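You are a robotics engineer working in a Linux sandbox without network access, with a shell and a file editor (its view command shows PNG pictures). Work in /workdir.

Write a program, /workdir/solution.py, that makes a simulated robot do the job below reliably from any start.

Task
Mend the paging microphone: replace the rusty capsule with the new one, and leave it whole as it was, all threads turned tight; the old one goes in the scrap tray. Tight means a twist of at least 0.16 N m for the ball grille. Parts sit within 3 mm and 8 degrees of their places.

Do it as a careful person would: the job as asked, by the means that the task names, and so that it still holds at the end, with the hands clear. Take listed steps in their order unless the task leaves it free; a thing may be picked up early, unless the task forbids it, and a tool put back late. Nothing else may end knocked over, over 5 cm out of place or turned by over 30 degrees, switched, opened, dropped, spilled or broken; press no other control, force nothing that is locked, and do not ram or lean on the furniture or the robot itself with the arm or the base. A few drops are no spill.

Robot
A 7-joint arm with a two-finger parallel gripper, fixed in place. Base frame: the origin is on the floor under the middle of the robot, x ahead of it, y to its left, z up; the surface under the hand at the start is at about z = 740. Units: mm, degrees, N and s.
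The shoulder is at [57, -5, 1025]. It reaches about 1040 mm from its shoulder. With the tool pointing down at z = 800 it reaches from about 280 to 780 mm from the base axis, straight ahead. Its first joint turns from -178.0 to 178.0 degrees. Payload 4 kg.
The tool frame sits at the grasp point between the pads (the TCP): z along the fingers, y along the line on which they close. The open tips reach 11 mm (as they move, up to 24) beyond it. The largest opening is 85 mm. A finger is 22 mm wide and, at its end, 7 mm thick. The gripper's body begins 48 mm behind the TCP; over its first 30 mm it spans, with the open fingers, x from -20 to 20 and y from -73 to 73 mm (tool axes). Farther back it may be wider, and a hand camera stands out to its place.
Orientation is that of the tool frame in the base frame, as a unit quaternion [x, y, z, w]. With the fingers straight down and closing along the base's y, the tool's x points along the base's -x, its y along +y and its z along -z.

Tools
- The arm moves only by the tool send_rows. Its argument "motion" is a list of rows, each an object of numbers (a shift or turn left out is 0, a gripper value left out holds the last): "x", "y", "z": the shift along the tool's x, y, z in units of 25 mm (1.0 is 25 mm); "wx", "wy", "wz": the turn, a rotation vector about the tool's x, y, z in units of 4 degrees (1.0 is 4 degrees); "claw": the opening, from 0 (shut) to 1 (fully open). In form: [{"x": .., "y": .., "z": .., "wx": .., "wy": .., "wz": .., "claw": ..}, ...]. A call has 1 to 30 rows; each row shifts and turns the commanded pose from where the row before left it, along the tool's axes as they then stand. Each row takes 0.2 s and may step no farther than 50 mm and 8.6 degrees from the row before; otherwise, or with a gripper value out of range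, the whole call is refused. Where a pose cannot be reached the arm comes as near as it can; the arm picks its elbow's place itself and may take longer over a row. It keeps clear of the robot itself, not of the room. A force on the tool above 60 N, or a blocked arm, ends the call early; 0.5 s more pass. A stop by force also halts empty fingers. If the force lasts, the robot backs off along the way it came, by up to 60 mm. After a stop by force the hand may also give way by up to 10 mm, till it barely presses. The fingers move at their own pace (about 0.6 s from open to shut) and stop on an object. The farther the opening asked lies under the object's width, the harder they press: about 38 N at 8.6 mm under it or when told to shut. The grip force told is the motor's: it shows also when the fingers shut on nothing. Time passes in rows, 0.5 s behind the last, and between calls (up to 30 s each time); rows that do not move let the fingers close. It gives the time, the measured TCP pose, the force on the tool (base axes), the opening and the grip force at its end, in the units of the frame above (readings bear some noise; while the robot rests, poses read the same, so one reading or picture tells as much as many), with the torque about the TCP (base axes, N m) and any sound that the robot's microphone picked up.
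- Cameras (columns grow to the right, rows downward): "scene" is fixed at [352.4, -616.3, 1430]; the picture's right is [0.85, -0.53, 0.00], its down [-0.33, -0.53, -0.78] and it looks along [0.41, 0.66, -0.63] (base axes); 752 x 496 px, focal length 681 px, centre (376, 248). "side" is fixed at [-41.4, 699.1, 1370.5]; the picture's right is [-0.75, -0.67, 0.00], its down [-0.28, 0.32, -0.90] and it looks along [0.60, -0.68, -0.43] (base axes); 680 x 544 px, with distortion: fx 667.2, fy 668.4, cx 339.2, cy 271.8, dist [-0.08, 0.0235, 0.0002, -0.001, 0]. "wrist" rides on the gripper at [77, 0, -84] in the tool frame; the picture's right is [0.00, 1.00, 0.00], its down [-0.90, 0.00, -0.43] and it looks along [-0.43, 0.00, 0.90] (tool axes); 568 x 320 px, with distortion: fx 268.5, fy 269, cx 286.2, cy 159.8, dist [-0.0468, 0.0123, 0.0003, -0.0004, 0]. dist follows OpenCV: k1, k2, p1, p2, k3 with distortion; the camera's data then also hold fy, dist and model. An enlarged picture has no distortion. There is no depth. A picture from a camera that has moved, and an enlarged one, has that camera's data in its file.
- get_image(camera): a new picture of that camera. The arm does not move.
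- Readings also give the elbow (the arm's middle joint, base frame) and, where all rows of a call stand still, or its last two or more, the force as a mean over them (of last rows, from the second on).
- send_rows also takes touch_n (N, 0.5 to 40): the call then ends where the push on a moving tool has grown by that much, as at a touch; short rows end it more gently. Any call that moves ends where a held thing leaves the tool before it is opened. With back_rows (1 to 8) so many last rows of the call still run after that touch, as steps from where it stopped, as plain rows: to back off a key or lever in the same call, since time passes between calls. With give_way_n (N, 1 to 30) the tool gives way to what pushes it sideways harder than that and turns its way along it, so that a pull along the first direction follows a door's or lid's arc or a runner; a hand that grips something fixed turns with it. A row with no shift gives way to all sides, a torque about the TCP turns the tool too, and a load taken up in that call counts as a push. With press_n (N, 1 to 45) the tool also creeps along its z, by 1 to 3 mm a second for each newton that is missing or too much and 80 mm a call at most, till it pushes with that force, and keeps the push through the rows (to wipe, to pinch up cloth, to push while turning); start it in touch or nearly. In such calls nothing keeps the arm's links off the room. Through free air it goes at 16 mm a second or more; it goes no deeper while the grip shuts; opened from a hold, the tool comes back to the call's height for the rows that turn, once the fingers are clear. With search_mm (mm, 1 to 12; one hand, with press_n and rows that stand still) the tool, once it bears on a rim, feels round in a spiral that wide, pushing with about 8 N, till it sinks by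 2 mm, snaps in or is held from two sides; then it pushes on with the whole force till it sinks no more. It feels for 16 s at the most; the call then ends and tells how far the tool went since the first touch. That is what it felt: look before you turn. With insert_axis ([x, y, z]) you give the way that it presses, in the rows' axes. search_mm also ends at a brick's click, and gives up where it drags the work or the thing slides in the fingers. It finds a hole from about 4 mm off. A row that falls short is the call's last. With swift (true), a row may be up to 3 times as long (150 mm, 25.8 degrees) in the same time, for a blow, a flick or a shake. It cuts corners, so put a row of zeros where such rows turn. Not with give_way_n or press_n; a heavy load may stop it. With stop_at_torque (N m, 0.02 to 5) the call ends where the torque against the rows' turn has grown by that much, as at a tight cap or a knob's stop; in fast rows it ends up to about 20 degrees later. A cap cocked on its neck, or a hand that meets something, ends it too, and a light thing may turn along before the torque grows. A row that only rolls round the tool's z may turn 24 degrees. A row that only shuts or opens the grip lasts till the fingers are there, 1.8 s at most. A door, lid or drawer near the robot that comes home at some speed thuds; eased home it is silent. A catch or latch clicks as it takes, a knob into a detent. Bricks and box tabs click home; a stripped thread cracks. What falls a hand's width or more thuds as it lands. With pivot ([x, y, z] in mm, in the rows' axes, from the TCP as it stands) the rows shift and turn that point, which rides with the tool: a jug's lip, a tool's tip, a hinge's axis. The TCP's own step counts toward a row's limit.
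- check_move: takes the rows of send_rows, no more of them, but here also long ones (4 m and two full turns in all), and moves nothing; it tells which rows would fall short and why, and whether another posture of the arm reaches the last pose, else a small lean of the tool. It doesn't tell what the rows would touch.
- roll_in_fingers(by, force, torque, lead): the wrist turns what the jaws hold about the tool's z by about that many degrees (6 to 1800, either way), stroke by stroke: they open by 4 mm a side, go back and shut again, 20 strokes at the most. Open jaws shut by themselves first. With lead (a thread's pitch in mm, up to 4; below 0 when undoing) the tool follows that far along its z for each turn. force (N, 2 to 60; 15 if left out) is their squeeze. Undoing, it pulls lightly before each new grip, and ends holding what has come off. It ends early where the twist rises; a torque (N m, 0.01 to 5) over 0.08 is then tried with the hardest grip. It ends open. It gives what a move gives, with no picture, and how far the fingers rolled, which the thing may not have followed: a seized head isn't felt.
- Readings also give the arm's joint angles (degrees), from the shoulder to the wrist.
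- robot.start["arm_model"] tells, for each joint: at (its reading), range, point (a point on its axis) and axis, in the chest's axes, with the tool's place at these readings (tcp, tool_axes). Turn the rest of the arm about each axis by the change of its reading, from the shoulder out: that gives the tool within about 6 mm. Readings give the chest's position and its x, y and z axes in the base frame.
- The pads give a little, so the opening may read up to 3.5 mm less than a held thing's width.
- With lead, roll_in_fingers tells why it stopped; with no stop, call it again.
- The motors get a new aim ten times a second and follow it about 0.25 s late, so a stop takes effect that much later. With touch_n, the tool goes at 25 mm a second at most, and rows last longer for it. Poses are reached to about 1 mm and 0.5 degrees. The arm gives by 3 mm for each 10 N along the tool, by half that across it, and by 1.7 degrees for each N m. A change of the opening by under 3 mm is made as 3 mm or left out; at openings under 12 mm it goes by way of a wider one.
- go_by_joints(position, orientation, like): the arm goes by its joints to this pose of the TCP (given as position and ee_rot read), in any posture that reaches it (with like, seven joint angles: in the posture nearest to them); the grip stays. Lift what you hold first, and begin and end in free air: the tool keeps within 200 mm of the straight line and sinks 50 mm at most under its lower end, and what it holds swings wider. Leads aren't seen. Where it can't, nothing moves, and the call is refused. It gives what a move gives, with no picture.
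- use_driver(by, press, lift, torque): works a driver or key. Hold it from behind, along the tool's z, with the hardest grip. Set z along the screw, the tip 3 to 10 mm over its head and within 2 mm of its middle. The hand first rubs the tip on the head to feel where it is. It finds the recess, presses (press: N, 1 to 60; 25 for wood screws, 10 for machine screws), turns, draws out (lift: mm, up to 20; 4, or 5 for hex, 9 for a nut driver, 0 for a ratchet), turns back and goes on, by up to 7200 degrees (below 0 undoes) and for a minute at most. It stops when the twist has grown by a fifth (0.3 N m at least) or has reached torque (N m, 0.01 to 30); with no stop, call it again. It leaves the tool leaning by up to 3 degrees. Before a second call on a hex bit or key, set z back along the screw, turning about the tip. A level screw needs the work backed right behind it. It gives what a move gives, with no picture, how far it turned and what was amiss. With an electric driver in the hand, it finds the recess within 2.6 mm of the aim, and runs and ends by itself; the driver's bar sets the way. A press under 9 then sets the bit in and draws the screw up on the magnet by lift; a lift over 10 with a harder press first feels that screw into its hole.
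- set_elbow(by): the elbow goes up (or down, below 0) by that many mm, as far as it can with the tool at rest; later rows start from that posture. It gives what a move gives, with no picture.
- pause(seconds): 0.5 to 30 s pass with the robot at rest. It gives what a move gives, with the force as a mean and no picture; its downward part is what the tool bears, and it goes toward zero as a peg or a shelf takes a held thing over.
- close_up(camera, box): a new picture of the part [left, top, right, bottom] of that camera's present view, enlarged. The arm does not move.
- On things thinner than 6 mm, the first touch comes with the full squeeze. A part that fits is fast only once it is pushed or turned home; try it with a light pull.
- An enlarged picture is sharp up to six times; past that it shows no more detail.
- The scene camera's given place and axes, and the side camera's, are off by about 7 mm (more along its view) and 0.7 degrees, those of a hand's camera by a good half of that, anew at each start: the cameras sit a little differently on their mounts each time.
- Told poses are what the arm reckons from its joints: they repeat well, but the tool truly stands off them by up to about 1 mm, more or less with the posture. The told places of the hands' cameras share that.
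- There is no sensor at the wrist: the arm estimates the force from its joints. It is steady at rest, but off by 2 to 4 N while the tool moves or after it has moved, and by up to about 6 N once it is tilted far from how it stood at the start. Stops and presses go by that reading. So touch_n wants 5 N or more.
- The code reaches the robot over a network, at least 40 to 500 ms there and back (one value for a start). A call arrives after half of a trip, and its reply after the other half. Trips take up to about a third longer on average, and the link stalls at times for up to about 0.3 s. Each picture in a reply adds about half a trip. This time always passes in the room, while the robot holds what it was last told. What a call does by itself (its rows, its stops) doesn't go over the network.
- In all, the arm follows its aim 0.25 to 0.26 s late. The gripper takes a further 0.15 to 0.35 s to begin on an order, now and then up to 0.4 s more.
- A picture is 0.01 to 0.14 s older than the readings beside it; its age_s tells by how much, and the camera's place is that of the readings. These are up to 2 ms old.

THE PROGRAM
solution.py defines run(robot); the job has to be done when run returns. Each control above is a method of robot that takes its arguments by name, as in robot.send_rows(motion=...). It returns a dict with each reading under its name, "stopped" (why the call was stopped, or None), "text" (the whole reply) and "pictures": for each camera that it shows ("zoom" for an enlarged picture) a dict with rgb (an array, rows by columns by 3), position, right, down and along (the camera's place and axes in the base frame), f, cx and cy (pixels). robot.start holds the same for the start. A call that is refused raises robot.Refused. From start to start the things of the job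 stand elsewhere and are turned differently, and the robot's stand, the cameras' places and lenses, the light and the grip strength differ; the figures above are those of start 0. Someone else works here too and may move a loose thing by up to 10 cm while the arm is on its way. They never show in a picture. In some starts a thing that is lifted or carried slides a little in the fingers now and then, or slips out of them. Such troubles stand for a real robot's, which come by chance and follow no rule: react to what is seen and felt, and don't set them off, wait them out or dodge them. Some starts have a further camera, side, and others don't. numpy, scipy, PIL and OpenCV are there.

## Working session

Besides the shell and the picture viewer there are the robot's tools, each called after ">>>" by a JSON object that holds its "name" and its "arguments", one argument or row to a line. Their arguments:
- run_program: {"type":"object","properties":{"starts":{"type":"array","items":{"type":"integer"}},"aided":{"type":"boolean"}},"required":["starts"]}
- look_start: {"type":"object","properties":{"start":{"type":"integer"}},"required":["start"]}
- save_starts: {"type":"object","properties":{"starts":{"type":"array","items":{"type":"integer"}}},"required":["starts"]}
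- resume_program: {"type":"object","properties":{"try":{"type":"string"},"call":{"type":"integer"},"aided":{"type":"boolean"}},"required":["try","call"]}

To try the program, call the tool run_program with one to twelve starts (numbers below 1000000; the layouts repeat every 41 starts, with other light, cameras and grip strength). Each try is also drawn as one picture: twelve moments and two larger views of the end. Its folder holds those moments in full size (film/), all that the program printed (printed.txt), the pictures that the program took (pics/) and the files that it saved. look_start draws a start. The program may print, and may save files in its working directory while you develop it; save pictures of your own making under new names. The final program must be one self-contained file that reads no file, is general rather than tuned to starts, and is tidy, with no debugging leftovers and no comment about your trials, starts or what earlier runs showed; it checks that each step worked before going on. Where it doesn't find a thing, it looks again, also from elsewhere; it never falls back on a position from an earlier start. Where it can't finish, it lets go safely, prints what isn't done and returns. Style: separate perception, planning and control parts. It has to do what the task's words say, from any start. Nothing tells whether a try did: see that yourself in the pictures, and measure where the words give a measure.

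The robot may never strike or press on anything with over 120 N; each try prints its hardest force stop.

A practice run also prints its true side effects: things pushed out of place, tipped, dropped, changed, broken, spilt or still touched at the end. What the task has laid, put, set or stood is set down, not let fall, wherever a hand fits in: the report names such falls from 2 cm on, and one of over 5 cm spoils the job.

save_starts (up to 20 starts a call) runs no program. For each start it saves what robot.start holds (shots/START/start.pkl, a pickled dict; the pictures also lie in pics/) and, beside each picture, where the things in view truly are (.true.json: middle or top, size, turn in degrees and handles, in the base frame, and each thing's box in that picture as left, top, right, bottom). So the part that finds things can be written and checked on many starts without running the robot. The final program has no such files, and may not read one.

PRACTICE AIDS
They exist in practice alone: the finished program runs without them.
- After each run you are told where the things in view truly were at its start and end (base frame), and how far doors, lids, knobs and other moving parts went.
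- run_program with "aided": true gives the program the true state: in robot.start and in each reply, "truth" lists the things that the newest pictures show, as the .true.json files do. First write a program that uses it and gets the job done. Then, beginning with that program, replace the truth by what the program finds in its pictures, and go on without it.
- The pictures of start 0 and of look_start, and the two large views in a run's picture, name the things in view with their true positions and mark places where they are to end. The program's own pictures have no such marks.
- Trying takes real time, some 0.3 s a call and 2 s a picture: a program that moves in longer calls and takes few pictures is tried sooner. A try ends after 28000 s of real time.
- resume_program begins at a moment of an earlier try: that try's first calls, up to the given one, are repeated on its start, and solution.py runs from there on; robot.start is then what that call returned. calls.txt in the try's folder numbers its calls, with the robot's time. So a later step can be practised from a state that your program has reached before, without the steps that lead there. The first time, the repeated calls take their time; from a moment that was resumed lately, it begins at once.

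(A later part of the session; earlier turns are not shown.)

View /workdir/dev/m.png

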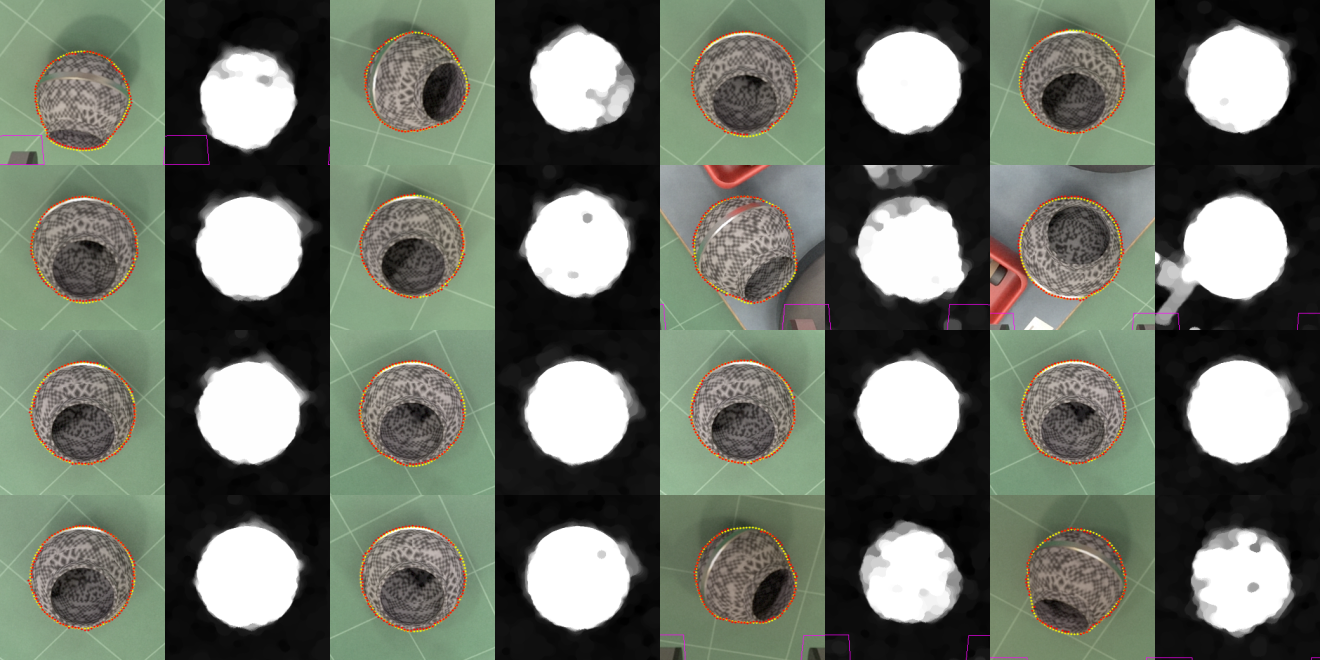

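```bash
cd /workdir; grep -n -v "pic wrist" runs/025_start112/log.txt | cut -c1-230 | awk '/STEP fit_capsule/{f=1} f' | head -70
```

```text
202:## STEP fit_capsule [] ['pop'] t 313.2
203:  [163] n5  t 316.8 p [535.0, -259.0, 889.2] tw55 le0 F [-0.1, 0.8, -0.5] Tz -0.07 w 32.4 0.1 q [-44, 43, -28, 79, 21, 64, 40] 
205:  [165] n15  t 321.2 p [535.8, -257.7, 876.9] tw-55 le0 F [-0.6, 0.7, 0.3] Tz -0.08 w 32.4 0.0 q [-29, 40, -1, 80, 0, 60, -55] 
206:  [166] n1  t 322.3 p [535.8, -257.7, 869.7] tw-55 le0 F [-0.9, 1.5, 1.8] Tz -0.01 w 32.4 0.0 q [-29, 41, 0, 81, 0, 58, -55] 
208:# examine new capsule [ 535.1 -259.3  759. ] -> [ 535.6 -259.3  759. ] tilt89 h86 err[0.6 0.7 0. ] ttilt90
209:# plan 12 sl110 le21 tw-65 ro0.00 op34 c5.5 strain0.01
210:  [168] check_move every row is in reach
211:  [169] n1 claw34.0  t 332.0 p [535.8, -257.7, 869.6] tw-55 le0 F [-1.03, 1.54, 1.88] Tz 0.0 w 32.4 0.0 q [-29, 41, 0, 81, 0, 58, -55] 
212:  [170] n4  t 333.6 p [534.9, -264.1, 838.4] tw-65 le21 F [-0.1, 2.2, 2.4] Tz -0.1 w 32.4 0.0 q [-42, 52, -6, 69, -13, 72, -50] 
213:  [171] n1  t 334.7 p [535.4, -264.0, 822.0] tw-64 le21 F [-0.6, 0.4, 1.2] Tz -0.11 w 32.4 0.1 q [-42, 53, -6, 70, -13, 70, -50] 
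215:# again new capsule [ 535.6 -259.9  759. ] tilt89 h86 err[0.6 0.1 0. ] ttilt90 d [ 0.  -0.6  0. ]
216:  [173] n10 {'touch_n': 8} t 338.1 p [535.2, -264.0, 776.4] tw-65 le21 F [0.3, 1.5, 2.8] Tz -0.08 w 32.4 0.0 q [-41, 57, -5, 71, -14, 65, -49] 
217:  [174] n1 claw0.0  t 339.6 p [535.2, -263.9, 776.2] tw-65 le21 F [0.29, 1.41, 2.85] Tz -0.08 w 19.5 42.0 q [-41, 57, -5, 71, -14, 65, -49] 
218:  [175] n5  t 341.4 p [535.4, -264.0, 821.9] tw-65 le21 F [0.2, 0.1, -2.3] Tz -0.09 w 19.5 42.3 q [-41, 53, -5, 70, -14, 70, -50] 
219:!! MISHAP in fit_capsule there is no room to set the new capsule down
220:  [176] n1 claw0.0  t 342.9 p [535.3, -263.9, 821.4] tw-65 le21 F [0.21, 0.22, -2.45] Tz -0.1 w 19.5 41.3 q [-41, 53, -5, 70, -14, 70, -50] 
221:  [177] n2  t 344.1 p [535.7, -264.0, 866.8] tw-65 le21 F [0.0, -0.4, -0.6] Tz -0.15 w 19.5 42.1 q [-42, 50, -6, 68, -13, 75, -52] 
222:  [178] n1 claw0.0  t 345.5 p [535.5, -264.2, 866.9] tw-65 le21 F [0.24, -0.74, 0.08] Tz -0.13 w 19.5 41.4 q [-42, 50, -6, 68, -13, 75, -52] 
223:  [179] n2  t 346.8 p [534.7, -263.7, 911.5] tw-65 le20 F [0.3, 1.1, 0.4] Tz -0.08 w 19.5 41.8 q [-41, 47, -6, 64, -13, 81, -54] 
224:  [180] n1 claw0.0  t 348.1 p [534.9, -263.8, 911.6] tw-65 le20 F [-0.1, 0.88, 0.62] Tz -0.1 w 19.5 41.4 q [-41, 47, -6, 64, -13, 81, -54] 
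225:  [181] n2  t 349.4 p [534.6, -264.1, 956.7] tw-65 le21 F [0.6, 0.3, -1.0] Tz 0.07 w 19.5 42.3 q [-41, 45, -6, 60, -13, 87, -55] 
226:  [182] n1 claw0.0  t 350.9 p [534.7, -264.1, 956.4] tw-65 le21 F [1.07, 0.31, -0.6] Tz 0.07 w 19.5 42.0 q [-41, 45, -6, 60, -13, 87, -55] 
227:  [183] n2  t 352.1 p [534.5, -264.2, 1002.5] tw-65 le21 F [0.0, 0.3, -2.0] Tz -0.05 w 19.5 42.2 q [-41, 43, -5, 54, -14, 94, -57] 
228:  [184] n1 claw0.0  t 353.5 p [534.6, -264.3, 1002.0] tw-65 le21 F [0.22, 0.48, -1.27] Tz -0.07 w 19.5 42.0 q [-41, 43, -5, 54, -14, 94, -57] 
229:  [185] n2  t 354.8 p [533.7, -263.5, 1046.5] tw-65 le21 F [1.3, -0.6, 0.2] Tz -0.03 w 19.5 41.8 q [-40, 42, -5, 48, -14, 101, -59] 
230:  [186] n1 claw0.0  t 356.1 p [533.8, -263.7, 1046.7] tw-65 le21 F [1.03, -0.37, 0.74] Tz -0.05 w 19.5 41.9 q [-41, 42, -5, 48, -14, 101, -59] 
231:  [187] n2  t 357.4 p [534.1, -263.8, 1091.8] tw-65 le21 F [0.4, 0.3, -1.7] Tz -0.12 w 19.5 41.9 q [-40, 43, -5, 38, -15, 110, -62] 
232:  [188] n1 claw0.0  t 358.9 p [534.1, -263.7, 1091.8] tw-65 le21 F [0.29, -0.03, -1.26] Tz -0.13 w 19.5 42.0 q [-40, 43, -5, 38, -15, 110, -62] 
233:  [189] n2  t 361.3 p [533.4, -264.9, 1137.6] tw-65 le20 F [1.1, -0.2, -1.6] Tz -0.07 w 19.5 41.9 q [-47, 48, -38, 25, 8, 118, -73] 
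234:  [190] n1 claw0.0  t 362.9 p [533.3, -264.7, 1137.6] tw-65 le20 F [0.96, -0.18, -1.57] Tz -0.05 w 19.5 42.0 q [-47, 48, -38, 25, 8, 118, -72] 
235:  [191] n2  t 364.0 p [533.3, -264.7, 1137.5] tw-65 le20 F [1.0, -0.2, -1.6] Tz -0.05 w 19.5 42.4 q [-47, 48, -38, 25, 8, 118, -72]  out of reach, approached as far as the arm can: row 1 (row 1: joint 6 at its end (1 is at the
```

```bash
cd /workdir; cat dev/hook2.py; for r in 025_start109 025_start110; do echo == $r; grep -v "pic wrist" runs/$r/log.txt | cut -c1-230 | awk '/STEP fit_foam/{f=1} f' | awk '{print} /did not slide/{exit}' | grep -E "^#|^!!|touch_n" | head -40; done
```

```text
def _T(n):
    t=ROBOT.truth.get(n); return None if t is None else np.array(t['centre'])
def _err(part,pose):
    if pose is None: return 'None'
    t=ROBOT.truth.get(part.name)
    return f"{pose.centre} tilt{pose.tilt:.0f} h{heading_of(pose.axis):.0f}"+(f" err{pose.centre-t['centre']} ttilt{t['tilt']}" if t else '')
def _wrap(cls,name,after=None,before=None):
    fn=getattr(cls,name)
    def w(self,*a,**k):
        old=ROBOT.tag; ROBOT.tag=name
        if before: before(self,*a,**k)
        try: r=fn(self,*a,**k)
        except Mishap as e:
            if not hasattr(e,'seen'): e.seen=1; log('!! MISHAP in',name,e)
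            raise
        finally: ROBOT.tag=old
        if after: after(self,r,*a,**k)
        return r
    setattr(cls,name,w)
def _cal(s,r):
    b=s.bench; log('# cal mount',np.array2string(s.eyes.first_view.mount,precision=2),'mic',b.microphone,'board',b.board.centre,'tray',b.tray and b.tray.centre,'holder',b.holder and b.holder.centre,'cap',b.loose.get(NEW_CAPSULE) and b.loose[NEW_CAPSULE].centre)
_wrap(Scout,'calibrate',_cal)
_wrap(Scout,'examine',lambda s,r,part,point: log('# examine',part.name,point,'->',_err(part,r)))
_wrap(Scout,'look_again',lambda s,r,part,pose: log('# again',part.name,_err(part,r),'d',r.centre-pose.centre))
_wrap(Scout,'inspect_neck',lambda s,r: log('# neck',r[0] and r[0].name,r[0] and _err(*r)))
_wrap(Scout,'find_microphone',lambda s,r,*a: log('# mic',s.bench.microphone,_T('paging microphone'),ROBOT.truth.get('paging microphone',{}).get('yaw')))
_wrap(Scout,'find_tray',lambda s,r: log('# tray',s.bench.tray.centre,_T('scrap tray')))
for _n in 'take_off scrap fit_capsule press_capsule fit_foam fit_grille tighten'.split():
    _wrap(Repair,_n,before=lambda s,_n=_n: log('## STEP',_n,[p.name for p in s.bench.stack],s.arm.sounds,'t',s.arm.reading['t']))
_wrap(Repair,'try_twist',lambda s,r: log('# twist',round(r,2)))
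_wrap(Repair,'back_off')
_wrap(Carrier,'lower',lambda s,r,*a,**k: log('# lower',round(r,1)))
def _inhand(s,*a,**k):
    g=s.grip
    if not g: return
    c=s.arm.frame.to_base(g.pose); _EYES[0].close(c.centre,g.part.radius+14); t=ROBOT.truth.get(g.part.name)
    log('# inhand',g.part.name,g.pose.centre,np.array2string(g.pose.axis,precision=2),'slide',t and s.arm.frame.to_tool(Pose(np.array(t['centre']))).centre-g.pose.centre,'tilt',round(c.tilt),t and t['tilt'])
_wrap(Carrier,'lower',before=_inhand)
_EYES=[]; _wrap(Eyes,'__init__',lambda s,r,*a: _EYES.append(s))
_pg=plan_grasps
def plan_grasps(*a):
    G=_pg(*a)
    for g in G[:1]:
        ax=g.grip.pose.axis; log('# plan',len(G),f"sl{np.degrees(np.arccos(-ax[2])):.0f}{'E' if abs(ax[1])>.5 else ''} le{lean_of(g.frame):.0f} tw{attitude(g.frame)[0]:.0f} ro{roll_of(g.frame):.2f} op{g.opening:.0f} c{g.cost:.1f} strain{strain(g.frame):.2f}")
    return G
_wrap(Scout,'sees_foam_under_grille',lambda s,r: log('# foamcheck',r,_T('foam liner')))
_wrap(Scout,'sees_scrap_in_tray',lambda s,r: log('# traycheck',r,_T('rusty capsule')))
== 025_start109
## STEP fit_foam ['new capsule'] ['pop', 'snap'] t 340.9
# examine foam liner [ 538.6 -236.4  762.5] -> [ 537.2 -236.   753.5] tilt90 h150 err[ 0.2 -1.  -0.5] ttilt90
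# plan 12 sl75 le15 tw-3 ro0.00 op43 c3.8 strain1.32
# again foam liner [ 538.2 -235.3  753.5] tilt90 h151 err[ 1.2 -0.3 -0.5] ttilt90 d [1.  0.7 0. ]
  [221] n10 {'touch_n': 8} t 361.1 p [533.4, -232.9, 770.5] tw-4 le16 F [0.7, 0.8, 1.9] Tz 0.1 w 43.7 0.1 q [-25, 42, 1, 107, 2, 16, -6] 
# mic [ 685.  -121.2  749. ] [ 685. -120.  797.] -90.0
# inhand foam liner [ 0.7 -0.  17.9] [-0.97  0.   -0.26] slide [ 0.4 -0.2  1.1] tilt 0 1
  [232] n14 {'touch_n': 6} t 375.9 p [677.4, -136.3, 889.4] tw-108 le75 F [3.0, 0.4, 1.4] Tz 0.38 w 23.0 3.2 q [-46, 68, -13, 67, -62, 80, -48] ST 8: touch; the commanded pose now lies on 
  [233] n9 {'touch_n': 6} t 377.8 p [675.8, -135.2, 878.8] tw-107 le75 F [2.2, 0.8, 1.8] Tz 0.27 w 23.0 3.2 q [-46, 69, -13, 66, -62, 80, -47] ST 5: the held thing left the tool; the comm
  [234] n5 {'touch_n': 6} t 379.4 p [676.2, -134.5, 873.9] tw-107 le76 F [2.9, 0.7, 1.6] Tz 0.37 w 23.0 2.7 q [-46, 70, -13, 66, -62, 80, -47] ST 5: touch; the commanded pose now lies on 
# lower 8.1
!! MISHAP in fit_foam the foam liner did not slide over the capsule
== 025_start110
## STEP fit_foam ['new capsule'] ['pop', 'snap'] t 351.5
# examine foam liner [ 537.7 -184.   762.5] -> [ 537.1 -182.   753.5] tilt92 h155 err[0.1 1.  0.5] ttilt90
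# plan 12 sl75 le19 tw-3 ro0.17 op43 c4.2 strain0.97
# again foam liner [ 537.2 -181.8  753.5] tilt92 h156 err[0.2 1.2 0.5] ttilt90 d [0.1 0.2 0. ]
  [215] n9 {'touch_n': 8} t 373.0 p [533.1, -176.8, 770.2] tw-3 le19 F [-0.4, 0.1, -1.7] Tz 0.11 w 43.5 0.1 q [2, 43, 22, 111, -8, 14, -4] 
# mic [685.1 -68.6 749. ] [685. -70. 797.] -90.0
# inhand foam liner [ 0.8 -0.  17.9] [-0.97  0.   -0.26] slide [ 0.4 -0.8 -0.8] tilt 0 2
  [226] n14 {'touch_n': 6} t 390.4 p [682.2, -52.1, 878.2] tw105 le75 F [-1.4, 1.5, -4.4] Tz 0.1 w 24.4 3.1 q [34, 71, 26, 65, 50, 76, 52] ST 11: the held thing left the tool; the com
  [227] n5 {'touch_n': 6} t 391.9 p [682.2, -52.2, 876.7] tw104 le76 F [-0.7, 1.6, -6.9] Tz 0.02 w 24.4 3.8 q [34, 71, 26, 65, 50, 76, 52] ST 4: touch; the commanded pose now lies on 
# lower 10.8
!! MISHAP in fit_foam the foam liner did not slide over the capsule
```

```bash
cd /workdir; grep -H "DROPPED" runs/*/log.txt | sed 's/runs\///; s/\/log.txt:!! DROPPED//' | cut -c1-150; echo; grep -H "MISHAP.*left the tool" runs/*/log.txt | cut -c1-120; ls runs/024_start104 runs/024_start104/film | grep -v pkl
```

```text
022_start102 ball grille [-72.8  64.4 184.1] -> (array([-161.7,   95. ,   15. ]), 180)
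022_start102 foam liner [-137.6 -120.   116.4] -> (array([-138.8, -121.2,    5. ]), 0)
022_start102 rusty capsule [  0.1  -0.5 146.4] -> (array([ -0.9,  -0.4, 107. ]), 0)
022_start62 ball grille [-137.8  122.    62.3] -> (array([-138.8,  120.9,   15. ]), 0)
022_start62 foam liner [-137.7 -118.5   98.1] -> (array([-143.5, -121.6,    5. ]), 0)
022_start62 rusty capsule [ -0.5  -1.2 156.8] -> (array([  1.5,  -0.2, 107. ]), 0)
022_start63 ball grille [ -0.2  -0.4 187.5] -> (array([  0.4,   0.3, 117. ]), 0)
022_start63 foam liner [-133.7  121.4  116.6] -> (array([-132.1,  124.9,    5. ]), 0)
022_start63 rusty capsule [-26.8 170.  181.7] -> (array([ -4.1, 135.7,  14. ]), 90)
022_start64 ball grille [-137.6  120.9   61.2] -> (array([-190.7,  138.2,   16. ]), 109)
022_start64 foam liner [-88.2 -75.8 171.8] -> (array([-131.1,  -63.5,    5. ]), 0)
022_start64 rusty capsule [  0.5  -0.2 146.5] -> (array([ -2.4,  -1.5, 107. ]), 0)
022_start65 ball grille [-89.3  81.  179.6] -> (array([-1687.2,    82.9,  -700. ]), 45)
022_start65 foam liner [-136.9 -118.1   61.7] -> (array([-142.4, -120.2,    5. ]), 0)
022_start65 rusty capsule [-28.8 176.7 181.6] -> (array([-18.4, 176. ,  19. ]), 40)
022_start68 ball grille [-120.1  107.   176.5] -> (array([-120.8,  101.8,   15. ]), 0)
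022_start68 foam liner [ -0.8   0.1 163. ] -> (array([ -1.3,  -1.2, 111. ]), 0)
022_start68 rusty capsule [-34.   91.5 212.8] -> (array([-5.1, 85.7, 10. ]), 90)
022_start69 ball grille [-80.9  71.  183.2] -> (array([-172.9,  319.1,   15. ]), 143)
022_start69 foam liner [-137.8 -118.8  107.6] -> (array([-137.3, -117. ,    5. ]), 0)
022_start69 rusty capsule [ -6.  168.1 128.4] -> (array([ 29.4, 142.6,  14. ]), 90)
022_start70 ball grille [-138.2  119.3  107.7] -> (array([-138.3,  119.3,   15. ]), 0)
022_start70 foam liner [-108.   -94.7  171.4] -> (array([-127.9, -145.7,   11. ]), 35)
022_start70 rusty capsule [-50.  133.3 234.2] -> (array([-298.1, -463.4, -712. ]), 99)
022_start71 ball grille [-136.1  123.1   98.9] -> (array([-139.3,  110.7,   15. ]), 0)
022_start71 foam liner [-123.7 -105.   172.3] -> (array([-156.6, -145.4,    5. ]), 0)
022_start71 rusty capsule [ -6.7 170.1 128.5] -> (array([ 17.1, 152.7,  14. ]), 90)
022_start72 ball grille [-129.   112.9  173.3] -> (array([-100.4,    6.9,   15. ]), 142)
022_start72 foam liner [ -0.2   0.4 162. ] -> (array([ -1.7,   0.2, 111. ]), 0)
022_start72 rusty capsule [  0.4  -0.8 155.9] -> (array([ -1.9,  -0.2, 107. ]), 0)
024_start103 rusty capsule [ -1.1   0.1 156.2] -> (array([ -0.4,   1. , 107. ]), 0)
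024_start104 rusty capsule [-23.6 171.6 163.8] -> (array([ 15.5, 172.8,  19. ]), 180)
024_start105 rusty capsule [-13.6 166.  147. ] -> (array([ 29.6, 137.4,  19. ]), 180)
024_start106 rusty capsule [-22.   67.7 197.1] -> (array([-149.2,  215.6,    1. ]), 90)
024_start107 rusty capsule [ -0.8   0.1 146.1] -> (array([  0.7,  -1.2, 107. ]), 0)
024_start108 rusty capsule [-34.4 166.6 190.2] -> (array([117.5, 150.6,  15. ]), 180)
024_start109 rusty capsule [-52.7 141.1 237.3] -> (array([-107.8,  166. ,    1. ]), 90)
024_start110 rusty capsule [ -0.5   0.9 136.4] -> (array([  0.3,  -1.5, 107. ]), 0)
024_start111 rusty capsule [ -0.8   0.2 136.2] -> (array([ -1.4,  -1.1, 107. ]), 0)
024_start112 rusty capsule [ -0.2  -0.6 136.1] -> (array([ -0.2,  -0.3, 107. ]), 0)
025_start103 rusty capsule [  0.   -0.2 156.3] -> (array([-61. ,  89.8,  10. ]), 90)
025_start104 rusty capsule [ -0.3  -0.2 156.6] -> (array([ 68.2, -80.6,  10. ]), 90)
025_start105 rusty capsule [-13.8 166.8 146.1] -> (array([ -9.8, 128.2,  14. ]), 90)
025_start106 rusty capsule [-21.8  66.8 198.1] -> (array([-107.5,   22.6,    1. ]), 90)
025_start107 rusty capsule [ -0.7  -0.4 146.3] -> (array([  0.8,  -1.5, 107. ]), 0)
025_start109 rusty capsule [-52.6 141.6 238.5] -> (array([-65.7, 147.3,  10. ]), 91)
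025_start110 rusty capsule [ -0.3  -0.8 136.9] -> (array([  0.3,  -1.6, 107. ]), 0)
025_start111 rusty capsule [ -0.7   0.5 136.4] -> (array([ -0.7,  -1.3, 107. ]), 0)
025_start112 rusty capsule [ -1.   -0.1 136.3] -> (array([ -0.2,  -0.3, 107. ]), 0)

runs/019_start51/log.txt:!! MISHAP in fit_foam stopped in row 3: the held thing left the tool; the commanded pose is now
runs/021_start47/log.txt:!! MISHAP in fit_foam stopped in row 3: the held thing left the tool; the commanded pose is now
runs/021_start57/log.txt:!! MISHAP in find_microphone stopped in row 5: the held thing left the tool; the commanded pose
runs/021_start57/log.txt:!! MISHAP in fit_foam stopped in row 2: the held thing left the tool; the commanded pose is now
runs/021_start91/log.txt:!! MISHAP in fit_foam stopped in row 2: the held thing left the tool; the commanded pose is now
runs/022_start63/log.txt:!! MISHAP in take_off stopped in row 7: the held thing left the tool; the commanded pose is now
runs/022_start63/log.txt:!! MISHAP in find_microphone stopped in row 1: the held thing left the tool; the commanded pose
runs/022_start64/log.txt:!! MISHAP in scrap stopped in row 3: the held thing left the tool; the commanded pose is now th
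runs/022_start71/log.txt:!! MISHAP in find_microphone stopped in row 1: the held thing left the tool; the commanded pose
runs/024_start106/log.txt:!! MISHAP in fit_capsule stopped in row 5: the held thing left the tool; the commanded pose is
runs/025_start104/log.txt:!! MISHAP in take_off stopped in row 20: the held thing left the tool; the commanded pose is n
runs/025_start104/log.txt:!! MISHAP in take_off stopped in row 6: the held thing left the tool; the commanded pose is no
runs/025_start105/log.txt:!! MISHAP in fit_foam stopped in row 2: the held thing left the tool; the commanded pose is no
runs/025_start110/log.txt:!! MISHAP in fit_foam stopped in row 2: the held thing left the tool; the commanded pose is no
runs/025_start110/log.txt:!! MISHAP in fit_foam stopped in row 1: the held thing left the tool; the commanded pose is no
runs/024_start104:
calls.txt
film
film.png
log.txt
pics
printed.txt
solution.py

runs/024_start104/film:
00_0s.png
01_22s.png
02_45s.png
03_70s.png
04_92s.png
05_116s.png
06_139s.png
07_176s.png
08_223s.png
09_277s.png
10_334s.png
11_407s.png
```

View /workdir/start0/pics/000_scene.png

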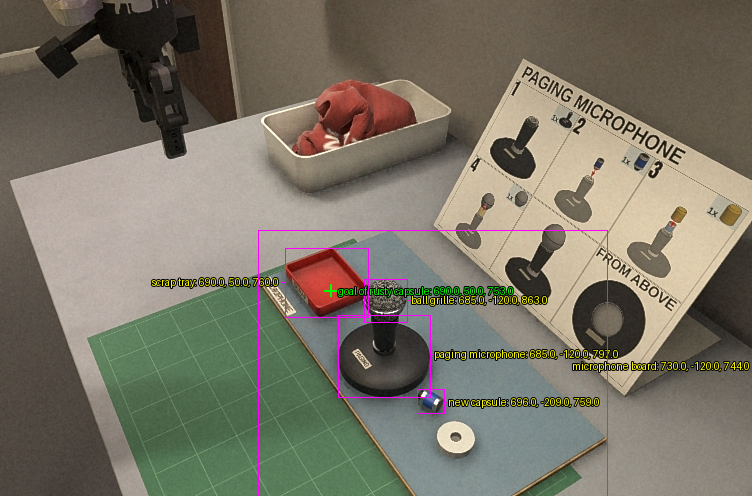

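```bash
cd /workdir; for r in 025_start105 025_start110 021_start47 021_start91 021_start57 022_start71 022_start64 024_start106 025_start104; do echo == $r; grep -v "pic wrist" runs/$r/log.txt | sed 's/ q \[[^]]*\]//' | cut -c1-175 | grep -B3 -A1 "MISHAP.*left the tool" | grep -v "check_move"; done
```

```text
== 025_start105
  [300] n9 {'touch_n': 8} t 572.0 p [410.0, -193.6, 767.8] tw-1 le1 F [-1.0, -1.3, 0.1] Tz -0.05 w 43.6 0.0 
  [301] n1 claw23.0  t 573.5 p [410.2, -193.8, 768.3] tw-1 le1 F [-1.04, -1.32, 0.04] Tz -0.05 w 22.4 14.9 
  [302] n5  t 574.6 p [409.8, -193.9, 780.0] tw-1 le1 F [-1.0, 1.6, -0.1] Tz -0.07 w 24.4 2.1 ST 2: the held thing left the tool; the comm
!! MISHAP in fit_foam stopped in row 2: the held thing left the tool; the commanded pose is now the measured one
  [303] n1 claw23.0  t 575.7 p [409.8, -194.0, 780.0] tw-1 le1 F [-1.08, 1.62, -0.4] Tz -0.07 w 24.4 1.9 
== 025_start110
  [307] n10 {'touch_n': 8} t 523.0 p [548.4, -187.2, 768.8] tw21 le0 F [0.8, 2.5, -0.4] Tz 0.14 w 43.3 0.1 
  [308] n1 claw23.0  t 525.2 p [548.5, -186.8, 769.5] tw21 le0 F [1.13, 1.8, -0.19] Tz 0.14 w 20.9 19.0 
  [309] n5  t 526.0 p [548.0, -186.5, 781.3] tw21 le0 F [-0.3, 2.3, -0.1] Tz -0.14 w 32.3 1.2 ST 2: the held thing left the tool; the comm
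!! MISHAP in fit_foam stopped in row 2: the held thing left the tool; the commanded pose is now the measured one
  [310] n1 claw23.0  t 527.0 p [547.7, -186.6, 781.1] tw21 le0 F [0.4, 1.82, -0.13] Tz -0.1 w 23.9 3.5 
--
  [339] n10 {'touch_n': 8} t 572.1 p [549.0, -187.6, 768.8] tw21 le0 F [-0.2, 0.9, -0.3] Tz 0.05 w 43.3 0.0 
  [340] n1 claw23.0  t 574.4 p [549.5, -186.6, 768.9] tw21 le0 F [-0.23, 1.11, 0.43] Tz 0.0 w 20.4 18.8 
  [341] n5  t 575.2 p [549.7, -187.2, 776.2] tw21 le0 F [1.3, 0.7, 0.0] Tz -0.14 w 31.2 2.0 ST 1: the held thing left the tool; the comm
!! MISHAP in fit_foam stopped in row 1: the held thing left the tool; the commanded pose is now the measured one
  [342] n1 claw23.0  t 576.2 p [549.6, -187.3, 776.1] tw21 le0 F [1.31, 0.83, -0.06] Tz -0.13 w 23.9 3.0 
== 021_start47
  [183] n9 {'touch_n': 8} t 295.0 p [448.6, -289.3, 768.5] tw37 le0 F [-3.3, -0.6, 0.9] Tz 0.23 w 42.8 0.1 
  [184] n1 claw24.5  t 296.3 p [448.5, -289.5, 768.9] tw37 le0 F [-2.4, 0.06, 0.42] Tz 0.2 w 23.5 9.2 
  [185] n5  t 297.3 p [448.2, -289.0, 789.7] tw37 le0 F [-1.8, -0.4, -1.2] Tz 0.07 w 24.8 0.8 ST 3: the held thing left the tool; the comm
!! MISHAP in fit_foam stopped in row 3: the held thing left the tool; the commanded pose is now the measured one
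  [186] n1 claw24.5  t 298.1 p [448.3, -289.0, 789.7] tw37 le0 F [-1.95, -0.6, -1.27] Tz 0.07 w 24.8 0.7 
== 021_start91
  [183] n9 {'touch_n': 8} t 294.4 p [397.7, -285.4, 769.1] tw30 le0 F [0.4, -0.9, 0.4] Tz 0.11 w 42.8 0.1 
  [184] n1 claw24.5  t 295.6 p [398.2, -285.6, 769.8] tw30 le0 F [0.32, -0.74, 0.67] Tz 0.04 w 23.6 11.0 
  [185] n5  t 296.4 p [398.1, -285.4, 783.2] tw30 le0 F [-0.3, -0.5, 0.1] Tz -0.07 w 25.1 0.6 ST 2: the held thing left the tool; the comm
!! MISHAP in fit_foam stopped in row 2: the held thing left the tool; the commanded pose is now the measured one
  [186] n1 claw24.5  t 297.2 p [398.4, -285.5, 783.3] tw30 le0 F [-0.3, -0.39, 0.19] Tz -0.06 w 25.1 1.4 
== 021_start57
  [171] n5  t 300.5 p [547.7, -101.0, 813.6] tw-72 le29 F [1.7, -1.7, -0.7] Tz -0.19 w 19.8 35.2 
  [173] n6  t 302.2 p [548.5, -100.2, 907.8] tw-72 le29 F [0.8, -1.6, 0.7] Tz -0.07 w 0.0 27.8 ST 5: the held thing left the tool; the comm
!! MISHAP in find_microphone stopped in row 5: the held thing left the tool; the commanded pose is now the measured one
  [174] n1 claw0.0  t 303.0 p [548.5, -100.3, 907.7] tw-72 le30 F [0.33, 0.1, -0.28] Tz -0.05 w 0.0 28.7 
--
  [242] n9 {'touch_n': 8} t 408.9 p [548.7, -237.0, 768.8] tw26 le0 F [0.4, -2.2, 3.3] Tz 0.1 w 43.5 0.1 
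  [243] n1 claw24.5  t 410.1 p [548.8, -237.1, 769.3] tw26 le0 F [0.33, -2.02, 3.37] Tz 0.06 w 19.8 15.6 
  [244] n5  t 410.9 p [549.4, -236.9, 783.3] tw26 le0 F [0.4, -1.1, -0.2] Tz -0.06 w 25.3 1.0 ST 2: the held thing left the tool; the comm
!! MISHAP in fit_foam stopped in row 2: the held thing left the tool; the commanded pose is now the measured one
  [245] n1 claw24.5  t 411.7 p [549.4, -236.9, 783.3] tw26 le0 F [0.25, -1.2, -0.58] Tz -0.07 w 25.3 0.5 
== 022_start71
  [167] n4  t 317.8 p [379.8, -176.0, 905.0] tw70 le18 F [0.1, 1.2, 0.9] Tz -0.03 w 20.0 0.2 
  [168] n7  t 318.6 p [385.0, -175.0, 905.4] tw71 le17 F [0.9, 0.2, 0.3] Tz 0.0 w 0.0 27.5 ST 1: the held thing left the tool; the comm heard: thud
!! MISHAP in find_microphone stopped in row 1: the held thing left the tool; the commanded pose is now the measured one
  [169] n1 claw0.0  t 319.6 p [385.0, -175.0, 905.4] tw71 le17 F [0.97, 0.39, 0.27] Tz -0.02 w 0.0 27.4 
== 022_start64
  [115] n1  t 213.8 p [540.0, -66.6, 895.8] tw55 le0 F [-2.7, 9.1, 21.6] Tz 0.06 w 14.8 7.7 
# examine rusty capsule [538.2 -69.1 759. ] -> None
  [117] n8  t 215.6 p [513.2, -70.1, 918.9] tw36 le5 F [-0.6, -1.7, -0.5] Tz 0.07 w 11.2 0.0 ST 3: the held thing left the tool; the comm
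!! MISHAP in scrap stopped in row 3: the held thing left the tool; the commanded pose is now the measured one
  [118] n1 claw23.2  t 216.9 p [513.1, -70.1, 919.3] tw36 le5 F [-1.72, -1.8, -0.59] Tz 0.12 w 23.2 0.2 
== 024_start106
  [204] n10 {'touch_n': 8} t 341.1 p [596.5, -449.4, 776.0] tw-40 le10 F [0.1, -0.1, 0.0] Tz 0.07 w 45.5 0.1 
  [205] n1 claw0.0  t 342.8 p [596.9, -449.8, 777.0] tw-40 le10 F [-0.73, -0.16, 1.62] Tz -0.03 w 30.8 32.4 
  [206] n5  t 344.1 p [596.6, -449.6, 815.0] tw-40 le10 F [-0.1, -0.2, -1.0] Tz -0.08 w 0.0 26.7 ST 5: the held thing left the tool; the comm
!! MISHAP in fit_capsule stopped in row 5: the held thing left the tool; the commanded pose is now the measured one
  [207] n1 claw0.0  t 345.0 p [596.7, -449.5, 815.0] tw-40 le10 F [0.03, -0.3, -1.06] Tz -0.08 w 0.0 26.5 
== 025_start104
# foamcheck True [ 585. -170.  860.]
  [62] n22  t 127.9 p [466.6, -64.2, 924.7] tw-22 le0 F [1.5, 0.4, -1.9] Tz 0.1 w 22.1 2.8 ST 20: the held thing left the tool; the com heard: thud, thud
!! MISHAP in take_off stopped in row 20: the held thing left the tool; the commanded pose is now the measured one
  [63] n1 claw0.0  t 128.8 p [466.4, -64.1, 924.9] tw-22 le0 F [1.29, 0.16, -1.78] Tz 0.13 w 0.0 24.6  heard: thud, thud
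--
  [74] n10 {'touch_n': 8} t 145.2 p [585.3, -169.5, 875.0] tw-0 le0 F [0.5, -0.9, -0.7] Tz 0.18 w 46.7 0.0 
  [75] n1 claw23.0  t 146.8 p [585.1, -169.5, 874.9] tw-0 le0 F [0.56, -0.9, -0.73] Tz 0.18 w 26.4 15.4 
  [76] n6  t 149.4 p [584.9, -170.0, 919.9] tw0 le0 F [-1.0, -1.3, -1.3] Tz 0.09 w 29.1 2.8 ST 6: the held thing left the tool; the comm
!! MISHAP in take_off stopped in row 6: the held thing left the tool; the commanded pose is now the measured one
  [77] n1 claw23.0  t 150.4 p [584.8, -170.1, 919.9] tw0 le0 F [-1.02, -1.27, -1.2] Tz 0.1 w 23.7 0.1 
```

```bash
cd /workdir; for r in runs/02[245]_*; do grep -v "pic wrist" $r/log.txt | awk -v r=$r '/^## STEP/{s=$3} s=="fit_foam" && /claw23/ && !d {d=1; a=$0; getline b; getline c; n=split(a,A," w "); split(b,B," w "); split(c,C," w "); split(A[2],x," "); split(B[2],y," "); split(C[2],z," "); match(a,/ t [0-9.]+/); print substr(r,6), x[1],x[2],"->",y[1],y[2], (b~/left the tool/?"LT":""),"->",z[1],z[2]}'; done
```

```text
022_start63 23.9 3.4 -> 23.9 3.3  ->  
022_start65 24.0 2.9 -> 24.0 2.3  ->  
022_start68 23.7 3.4 -> 23.7 2.7  ->  
022_start69 23.6 3.1 -> 23.9 2.7  ->  
022_start71 24.0 3.6 -> 24.0 3.2  ->  
025_start103 24.0 3.1 -> 24.0 2.5  ->  
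025_start104 22.7 4.2 -> 22.7 4.3  ->  
025_start105 22.4 14.9 -> 24.4 2.1 LT ->  
025_start106 22.9 5.0 -> 22.9 5.1  ->  
025_start107 23.9 2.8 -> 23.9 3.1  ->  
025_start109 23.0 3.4 -> 23.0 3.6  ->  
025_start110 23.9 3.1 -> 24.4 3.6  ->  
025_start111 23.5 2.2 -> 23.5 2.6  ->  
```

```bash
cd /workdir; grep -h "^# lower" -B4 runs/021_*/log.txt | grep -E "^# (inhand|lower)" | awk '/inhand/{p=$3} /lower/{print p,$3}' | sort | awk '{a[$1]=a[$1]" "$2} END{for(k in a) print k,a[k]}'; grep -v "pic wrist" runs/021_start49/log.txt | sed 's/ q \[[^]]*\]//' | cut -c1-150 | awk '/STEP take_off/{f=1} f' | sed -n 18,62p
```

```text
new  -0.0 -0.1 -0.1 -0.1 -0.1 -0.2 -0.3 -0.6 -0.7 -1.1 -1.2 0.0 0.1 0.4 0.5 0.5 0.6 0.8 0.9 1.2 1.4 2.2 3.8 8.1
ball  0.2 0.8 0.9 0.9 1.0 1.1 1.2 1.2 1.2 1.6 2.0 2.0 2.9 3.0 3.1 3.1 3.2 3.2 31.5 33.1 4.4 6.7 6.8
rusty  -0.2 -0.4 -0.4 -1.0 0.3 0.3 0.5 0.5 0.6 0.6 0.6 0.9 1.7 1.9 3.1
foam  -0.1 -0.1 -0.4 -0.7 -0.7 -0.8 -0.8 -1.0 -1.0 -1.1 -1.2 -1.2 -1.2 -1.4 -1.5 -1.6 -1.9 -4.1 -4.7 0.0 0.0 0.1 0.2 0.4
  [43] n14  t 83.7 p [684.3, -170.2, 870.6] tw-150 le0 F [-1.6, 1.2, -0.2] Tz 0.1 w 66.0 0.1 
  [44] n1  t 84.5 p [685.0, -169.7, 869.8] tw-150 le0 F [-0.9, 1.6, 1.0] Tz 0.12 w 66.0 0.1 
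  [45] n1 claw0.0  t 86.3 p [684.9, -170.2, 869.4] tw-150 le0 F [-0.86, 0.38, 1.05] Tz 0.04 w 49.9 36.6 
  [46] n1  t 87.1 p [684.9, -170.2, 869.4] tw-150 le0 F [-1.1, 0.2, 0.8] Tz 0.05 w 49.9 36.8 
  [47] n4 {'touch_n': 6} t 88.5 p [684.9, -170.2, 869.4] tw-150 le0 F [-1.6, 0.3, 0.8] Tz 0.04 w 49.9 37.0 ST 4: touch; the commanded pose now lies on
  [48] n14  t 93.8 p [684.9, -170.4, 870.7] tw150 le0 F [-1.7, 1.0, -2.4] Tz 0.16 w 49.9 37.4 
  [49] n1 claw66.0  t 95.0 p [684.9, -170.5, 871.8] tw150 le0 F [-1.35, 1.2, -1.05] Tz 0.04 w 66.0 0.1 
  [50] n14  t 100.3 p [684.9, -170.4, 871.9] tw-150 le0 F [-0.3, 0.4, -0.3] Tz 0.19 w 66.0 0.0 
  [51] n1  t 101.1 p [684.7, -170.3, 870.8] tw-150 le0 F [-0.6, 0.0, -0.3] Tz 0.08 w 66.0 0.1 
  [52] n1 claw0.0  t 102.9 p [684.7, -170.3, 871.1] tw-150 le0 F [0.91, -0.67, -0.31] Tz 0.1 w 49.9 36.2 
  [53] n1  t 103.7 p [684.7, -170.3, 871.1] tw-150 le0 F [-0.1, -0.3, -0.3] Tz 0.09 w 49.9 36.5 
  [54] n4 {'touch_n': 6} t 105.1 p [684.7, -170.3, 871.1] tw-150 le0 F [-0.7, -0.1, -0.3] Tz 0.1 w 49.9 36.4 ST 4: touch; the commanded pose now lies 
  [55] n14  t 110.4 p [684.5, -170.4, 872.0] tw150 le0 F [-0.9, 0.6, -0.2] Tz 0.05 w 49.9 36.4 
  [56] n1 claw66.0  t 111.8 p [684.2, -170.7, 872.6] tw150 le0 F [-0.96, 0.88, 0.24] Tz 0.05 w 66.0 0.1 
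  [57] n14  t 117.1 p [684.4, -170.0, 872.9] tw-151 le0 F [-0.8, 0.6, 1.2] Tz -0.02 w 66.0 0.0 
  [58] n1  t 117.9 p [684.5, -169.8, 871.7] tw-150 le0 F [-1.5, 0.8, 1.0] Tz 0.0 w 66.0 0.2 
  [59] n1 claw0.0  t 119.7 p [684.4, -169.9, 871.6] tw-150 le0 F [-1.66, 0.88, 0.1] Tz 0.15 w 49.9 36.8 
  [60] n1  t 120.5 p [684.4, -169.9, 871.6] tw-150 le0 F [-1.8, 1.1, -0.5] Tz 0.16 w 49.9 36.8 
  [61] n4 {'touch_n': 6} t 121.9 p [684.4, -169.9, 879.1] tw-150 le0 F [-1.2, 0.9, -0.1] Tz 0.09 w 49.9 36.4 
  [62] n9  t 124.3 p [684.8, -169.7, 944.9] tw-150 le0 F [-0.7, -0.4, 0.2] Tz 0.2 w 49.9 36.6 
# foamcheck True [ 685. -170.  861.]
  [64] check_move every row is in reach
  [65] n21  t 129.6 p [548.2, -47.0, 945.4] tw-5 le0 F [-0.1, -0.4, 0.0] Tz 0.14 w 49.9 37.0 
  [66] n6  t 131.4 p [547.6, -46.9, 801.3] tw-5 le0 F [-1.2, 0.6, 0.4] Tz 0.16 w 49.9 36.4 
# inhand ball grille [0. 0. 4.] [-0. -0. -1.] slide [ 1.2 -1.1  1.3] tilt 0 0
  [68] n13 {'touch_n': 6} t 134.7 p [547.7, -46.7, 769.8] tw-5 le0 F [-0.7, -0.7, 1.8] Tz 0.24 w 49.9 36.6 ST 13: touch; the commanded pose now lies o
# lower 0.8
  [69] n1 claw61.9  t 135.9 p [547.7, -46.7, 769.8] tw-4 le0 F [-0.83, 0.1, 1.71] Tz 0.19 w 62.0 0.1 
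  [70] n2  t 136.9 p [547.7, -47.1, 814.8] tw-4 le0 F [-2.3, -0.8, 0.7] Tz 0.07 w 62.0 0.1 
  [71] n5  t 138.6 p [547.5, -47.1, 938.7] tw-4 le0 F [0.4, -0.2, -0.5] Tz -0.08 w 62.0 0.1 
  [72] n9  t 141.2 p [684.7, -170.9, 937.7] tw-55 le0 F [-2.3, 3.0, 2.1] Tz 0.21 w 62.0 0.0 
# mic [ 685.1 -169.9  749. ] [ 685. -170.  797.] -90.0
  [75] n15  t 145.2 p [684.7, -170.1, 938.5] tw55 le0 F [0.5, 1.4, 1.3] Tz 0.11 w 62.0 0.0 
# mic [ 684.8 -170.1  749. ] [ 685. -170.  797.] -90.0
# neck foam liner [ 685.  -170.1  859.5] tilt1 h133 err[-0.  -0.1 -1.5] ttilt1
## STEP take_off ['rusty capsule', 'foam liner'] [] t 145.2
  [78] n1 claw47.0  t 147.1 p [684.7, -170.2, 938.6] tw55 le0 F [0.44, 1.56, 1.02] Tz 0.14 w 46.9 0.1 
  [79] n8  t 149.3 p [684.4, -169.6, 938.4] tw0 le0 F [0.2, -0.4, 1.9] Tz 0.1 w 46.9 0.2 
  [80] n1  t 150.1 p [685.0, -170.2, 918.9] tw0 le0 F [0.1, -0.2, 2.1] Tz 0.19 w 46.9 0.1 
  [81] n9 {'touch_n': 8} t 152.6 p [685.7, -169.7, 873.5] tw0 le0 F [-2.4, 0.2, 1.2] Tz 0.24 w 46.9 0.1 
  [82] n1 claw24.5  t 154.5 p [685.1, -170.4, 873.6] tw0 le0 F [-1.98, 0.08, 0.52] Tz 0.12 w 26.4 7.1 
  [83] n6  t 156.3 p [685.0, -170.2, 921.2] tw0 le0 F [-1.3, -1.0, 0.2] Tz 0.08 w 26.4 7.3 
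  [84] check_move every row is in reach
  [85] n8  t 158.7 p [546.9, -285.9, 920.9] tw1 le0 F [-0.2, 1.2, 0.7] Tz -0.13 w 26.4 7.6 
  [86] n5  t 160.3 p [547.0, -286.5, 800.6] tw1 le0 F [-2.3, -1.0, 2.3] Tz 0.21 w 26.4 7.7 
```

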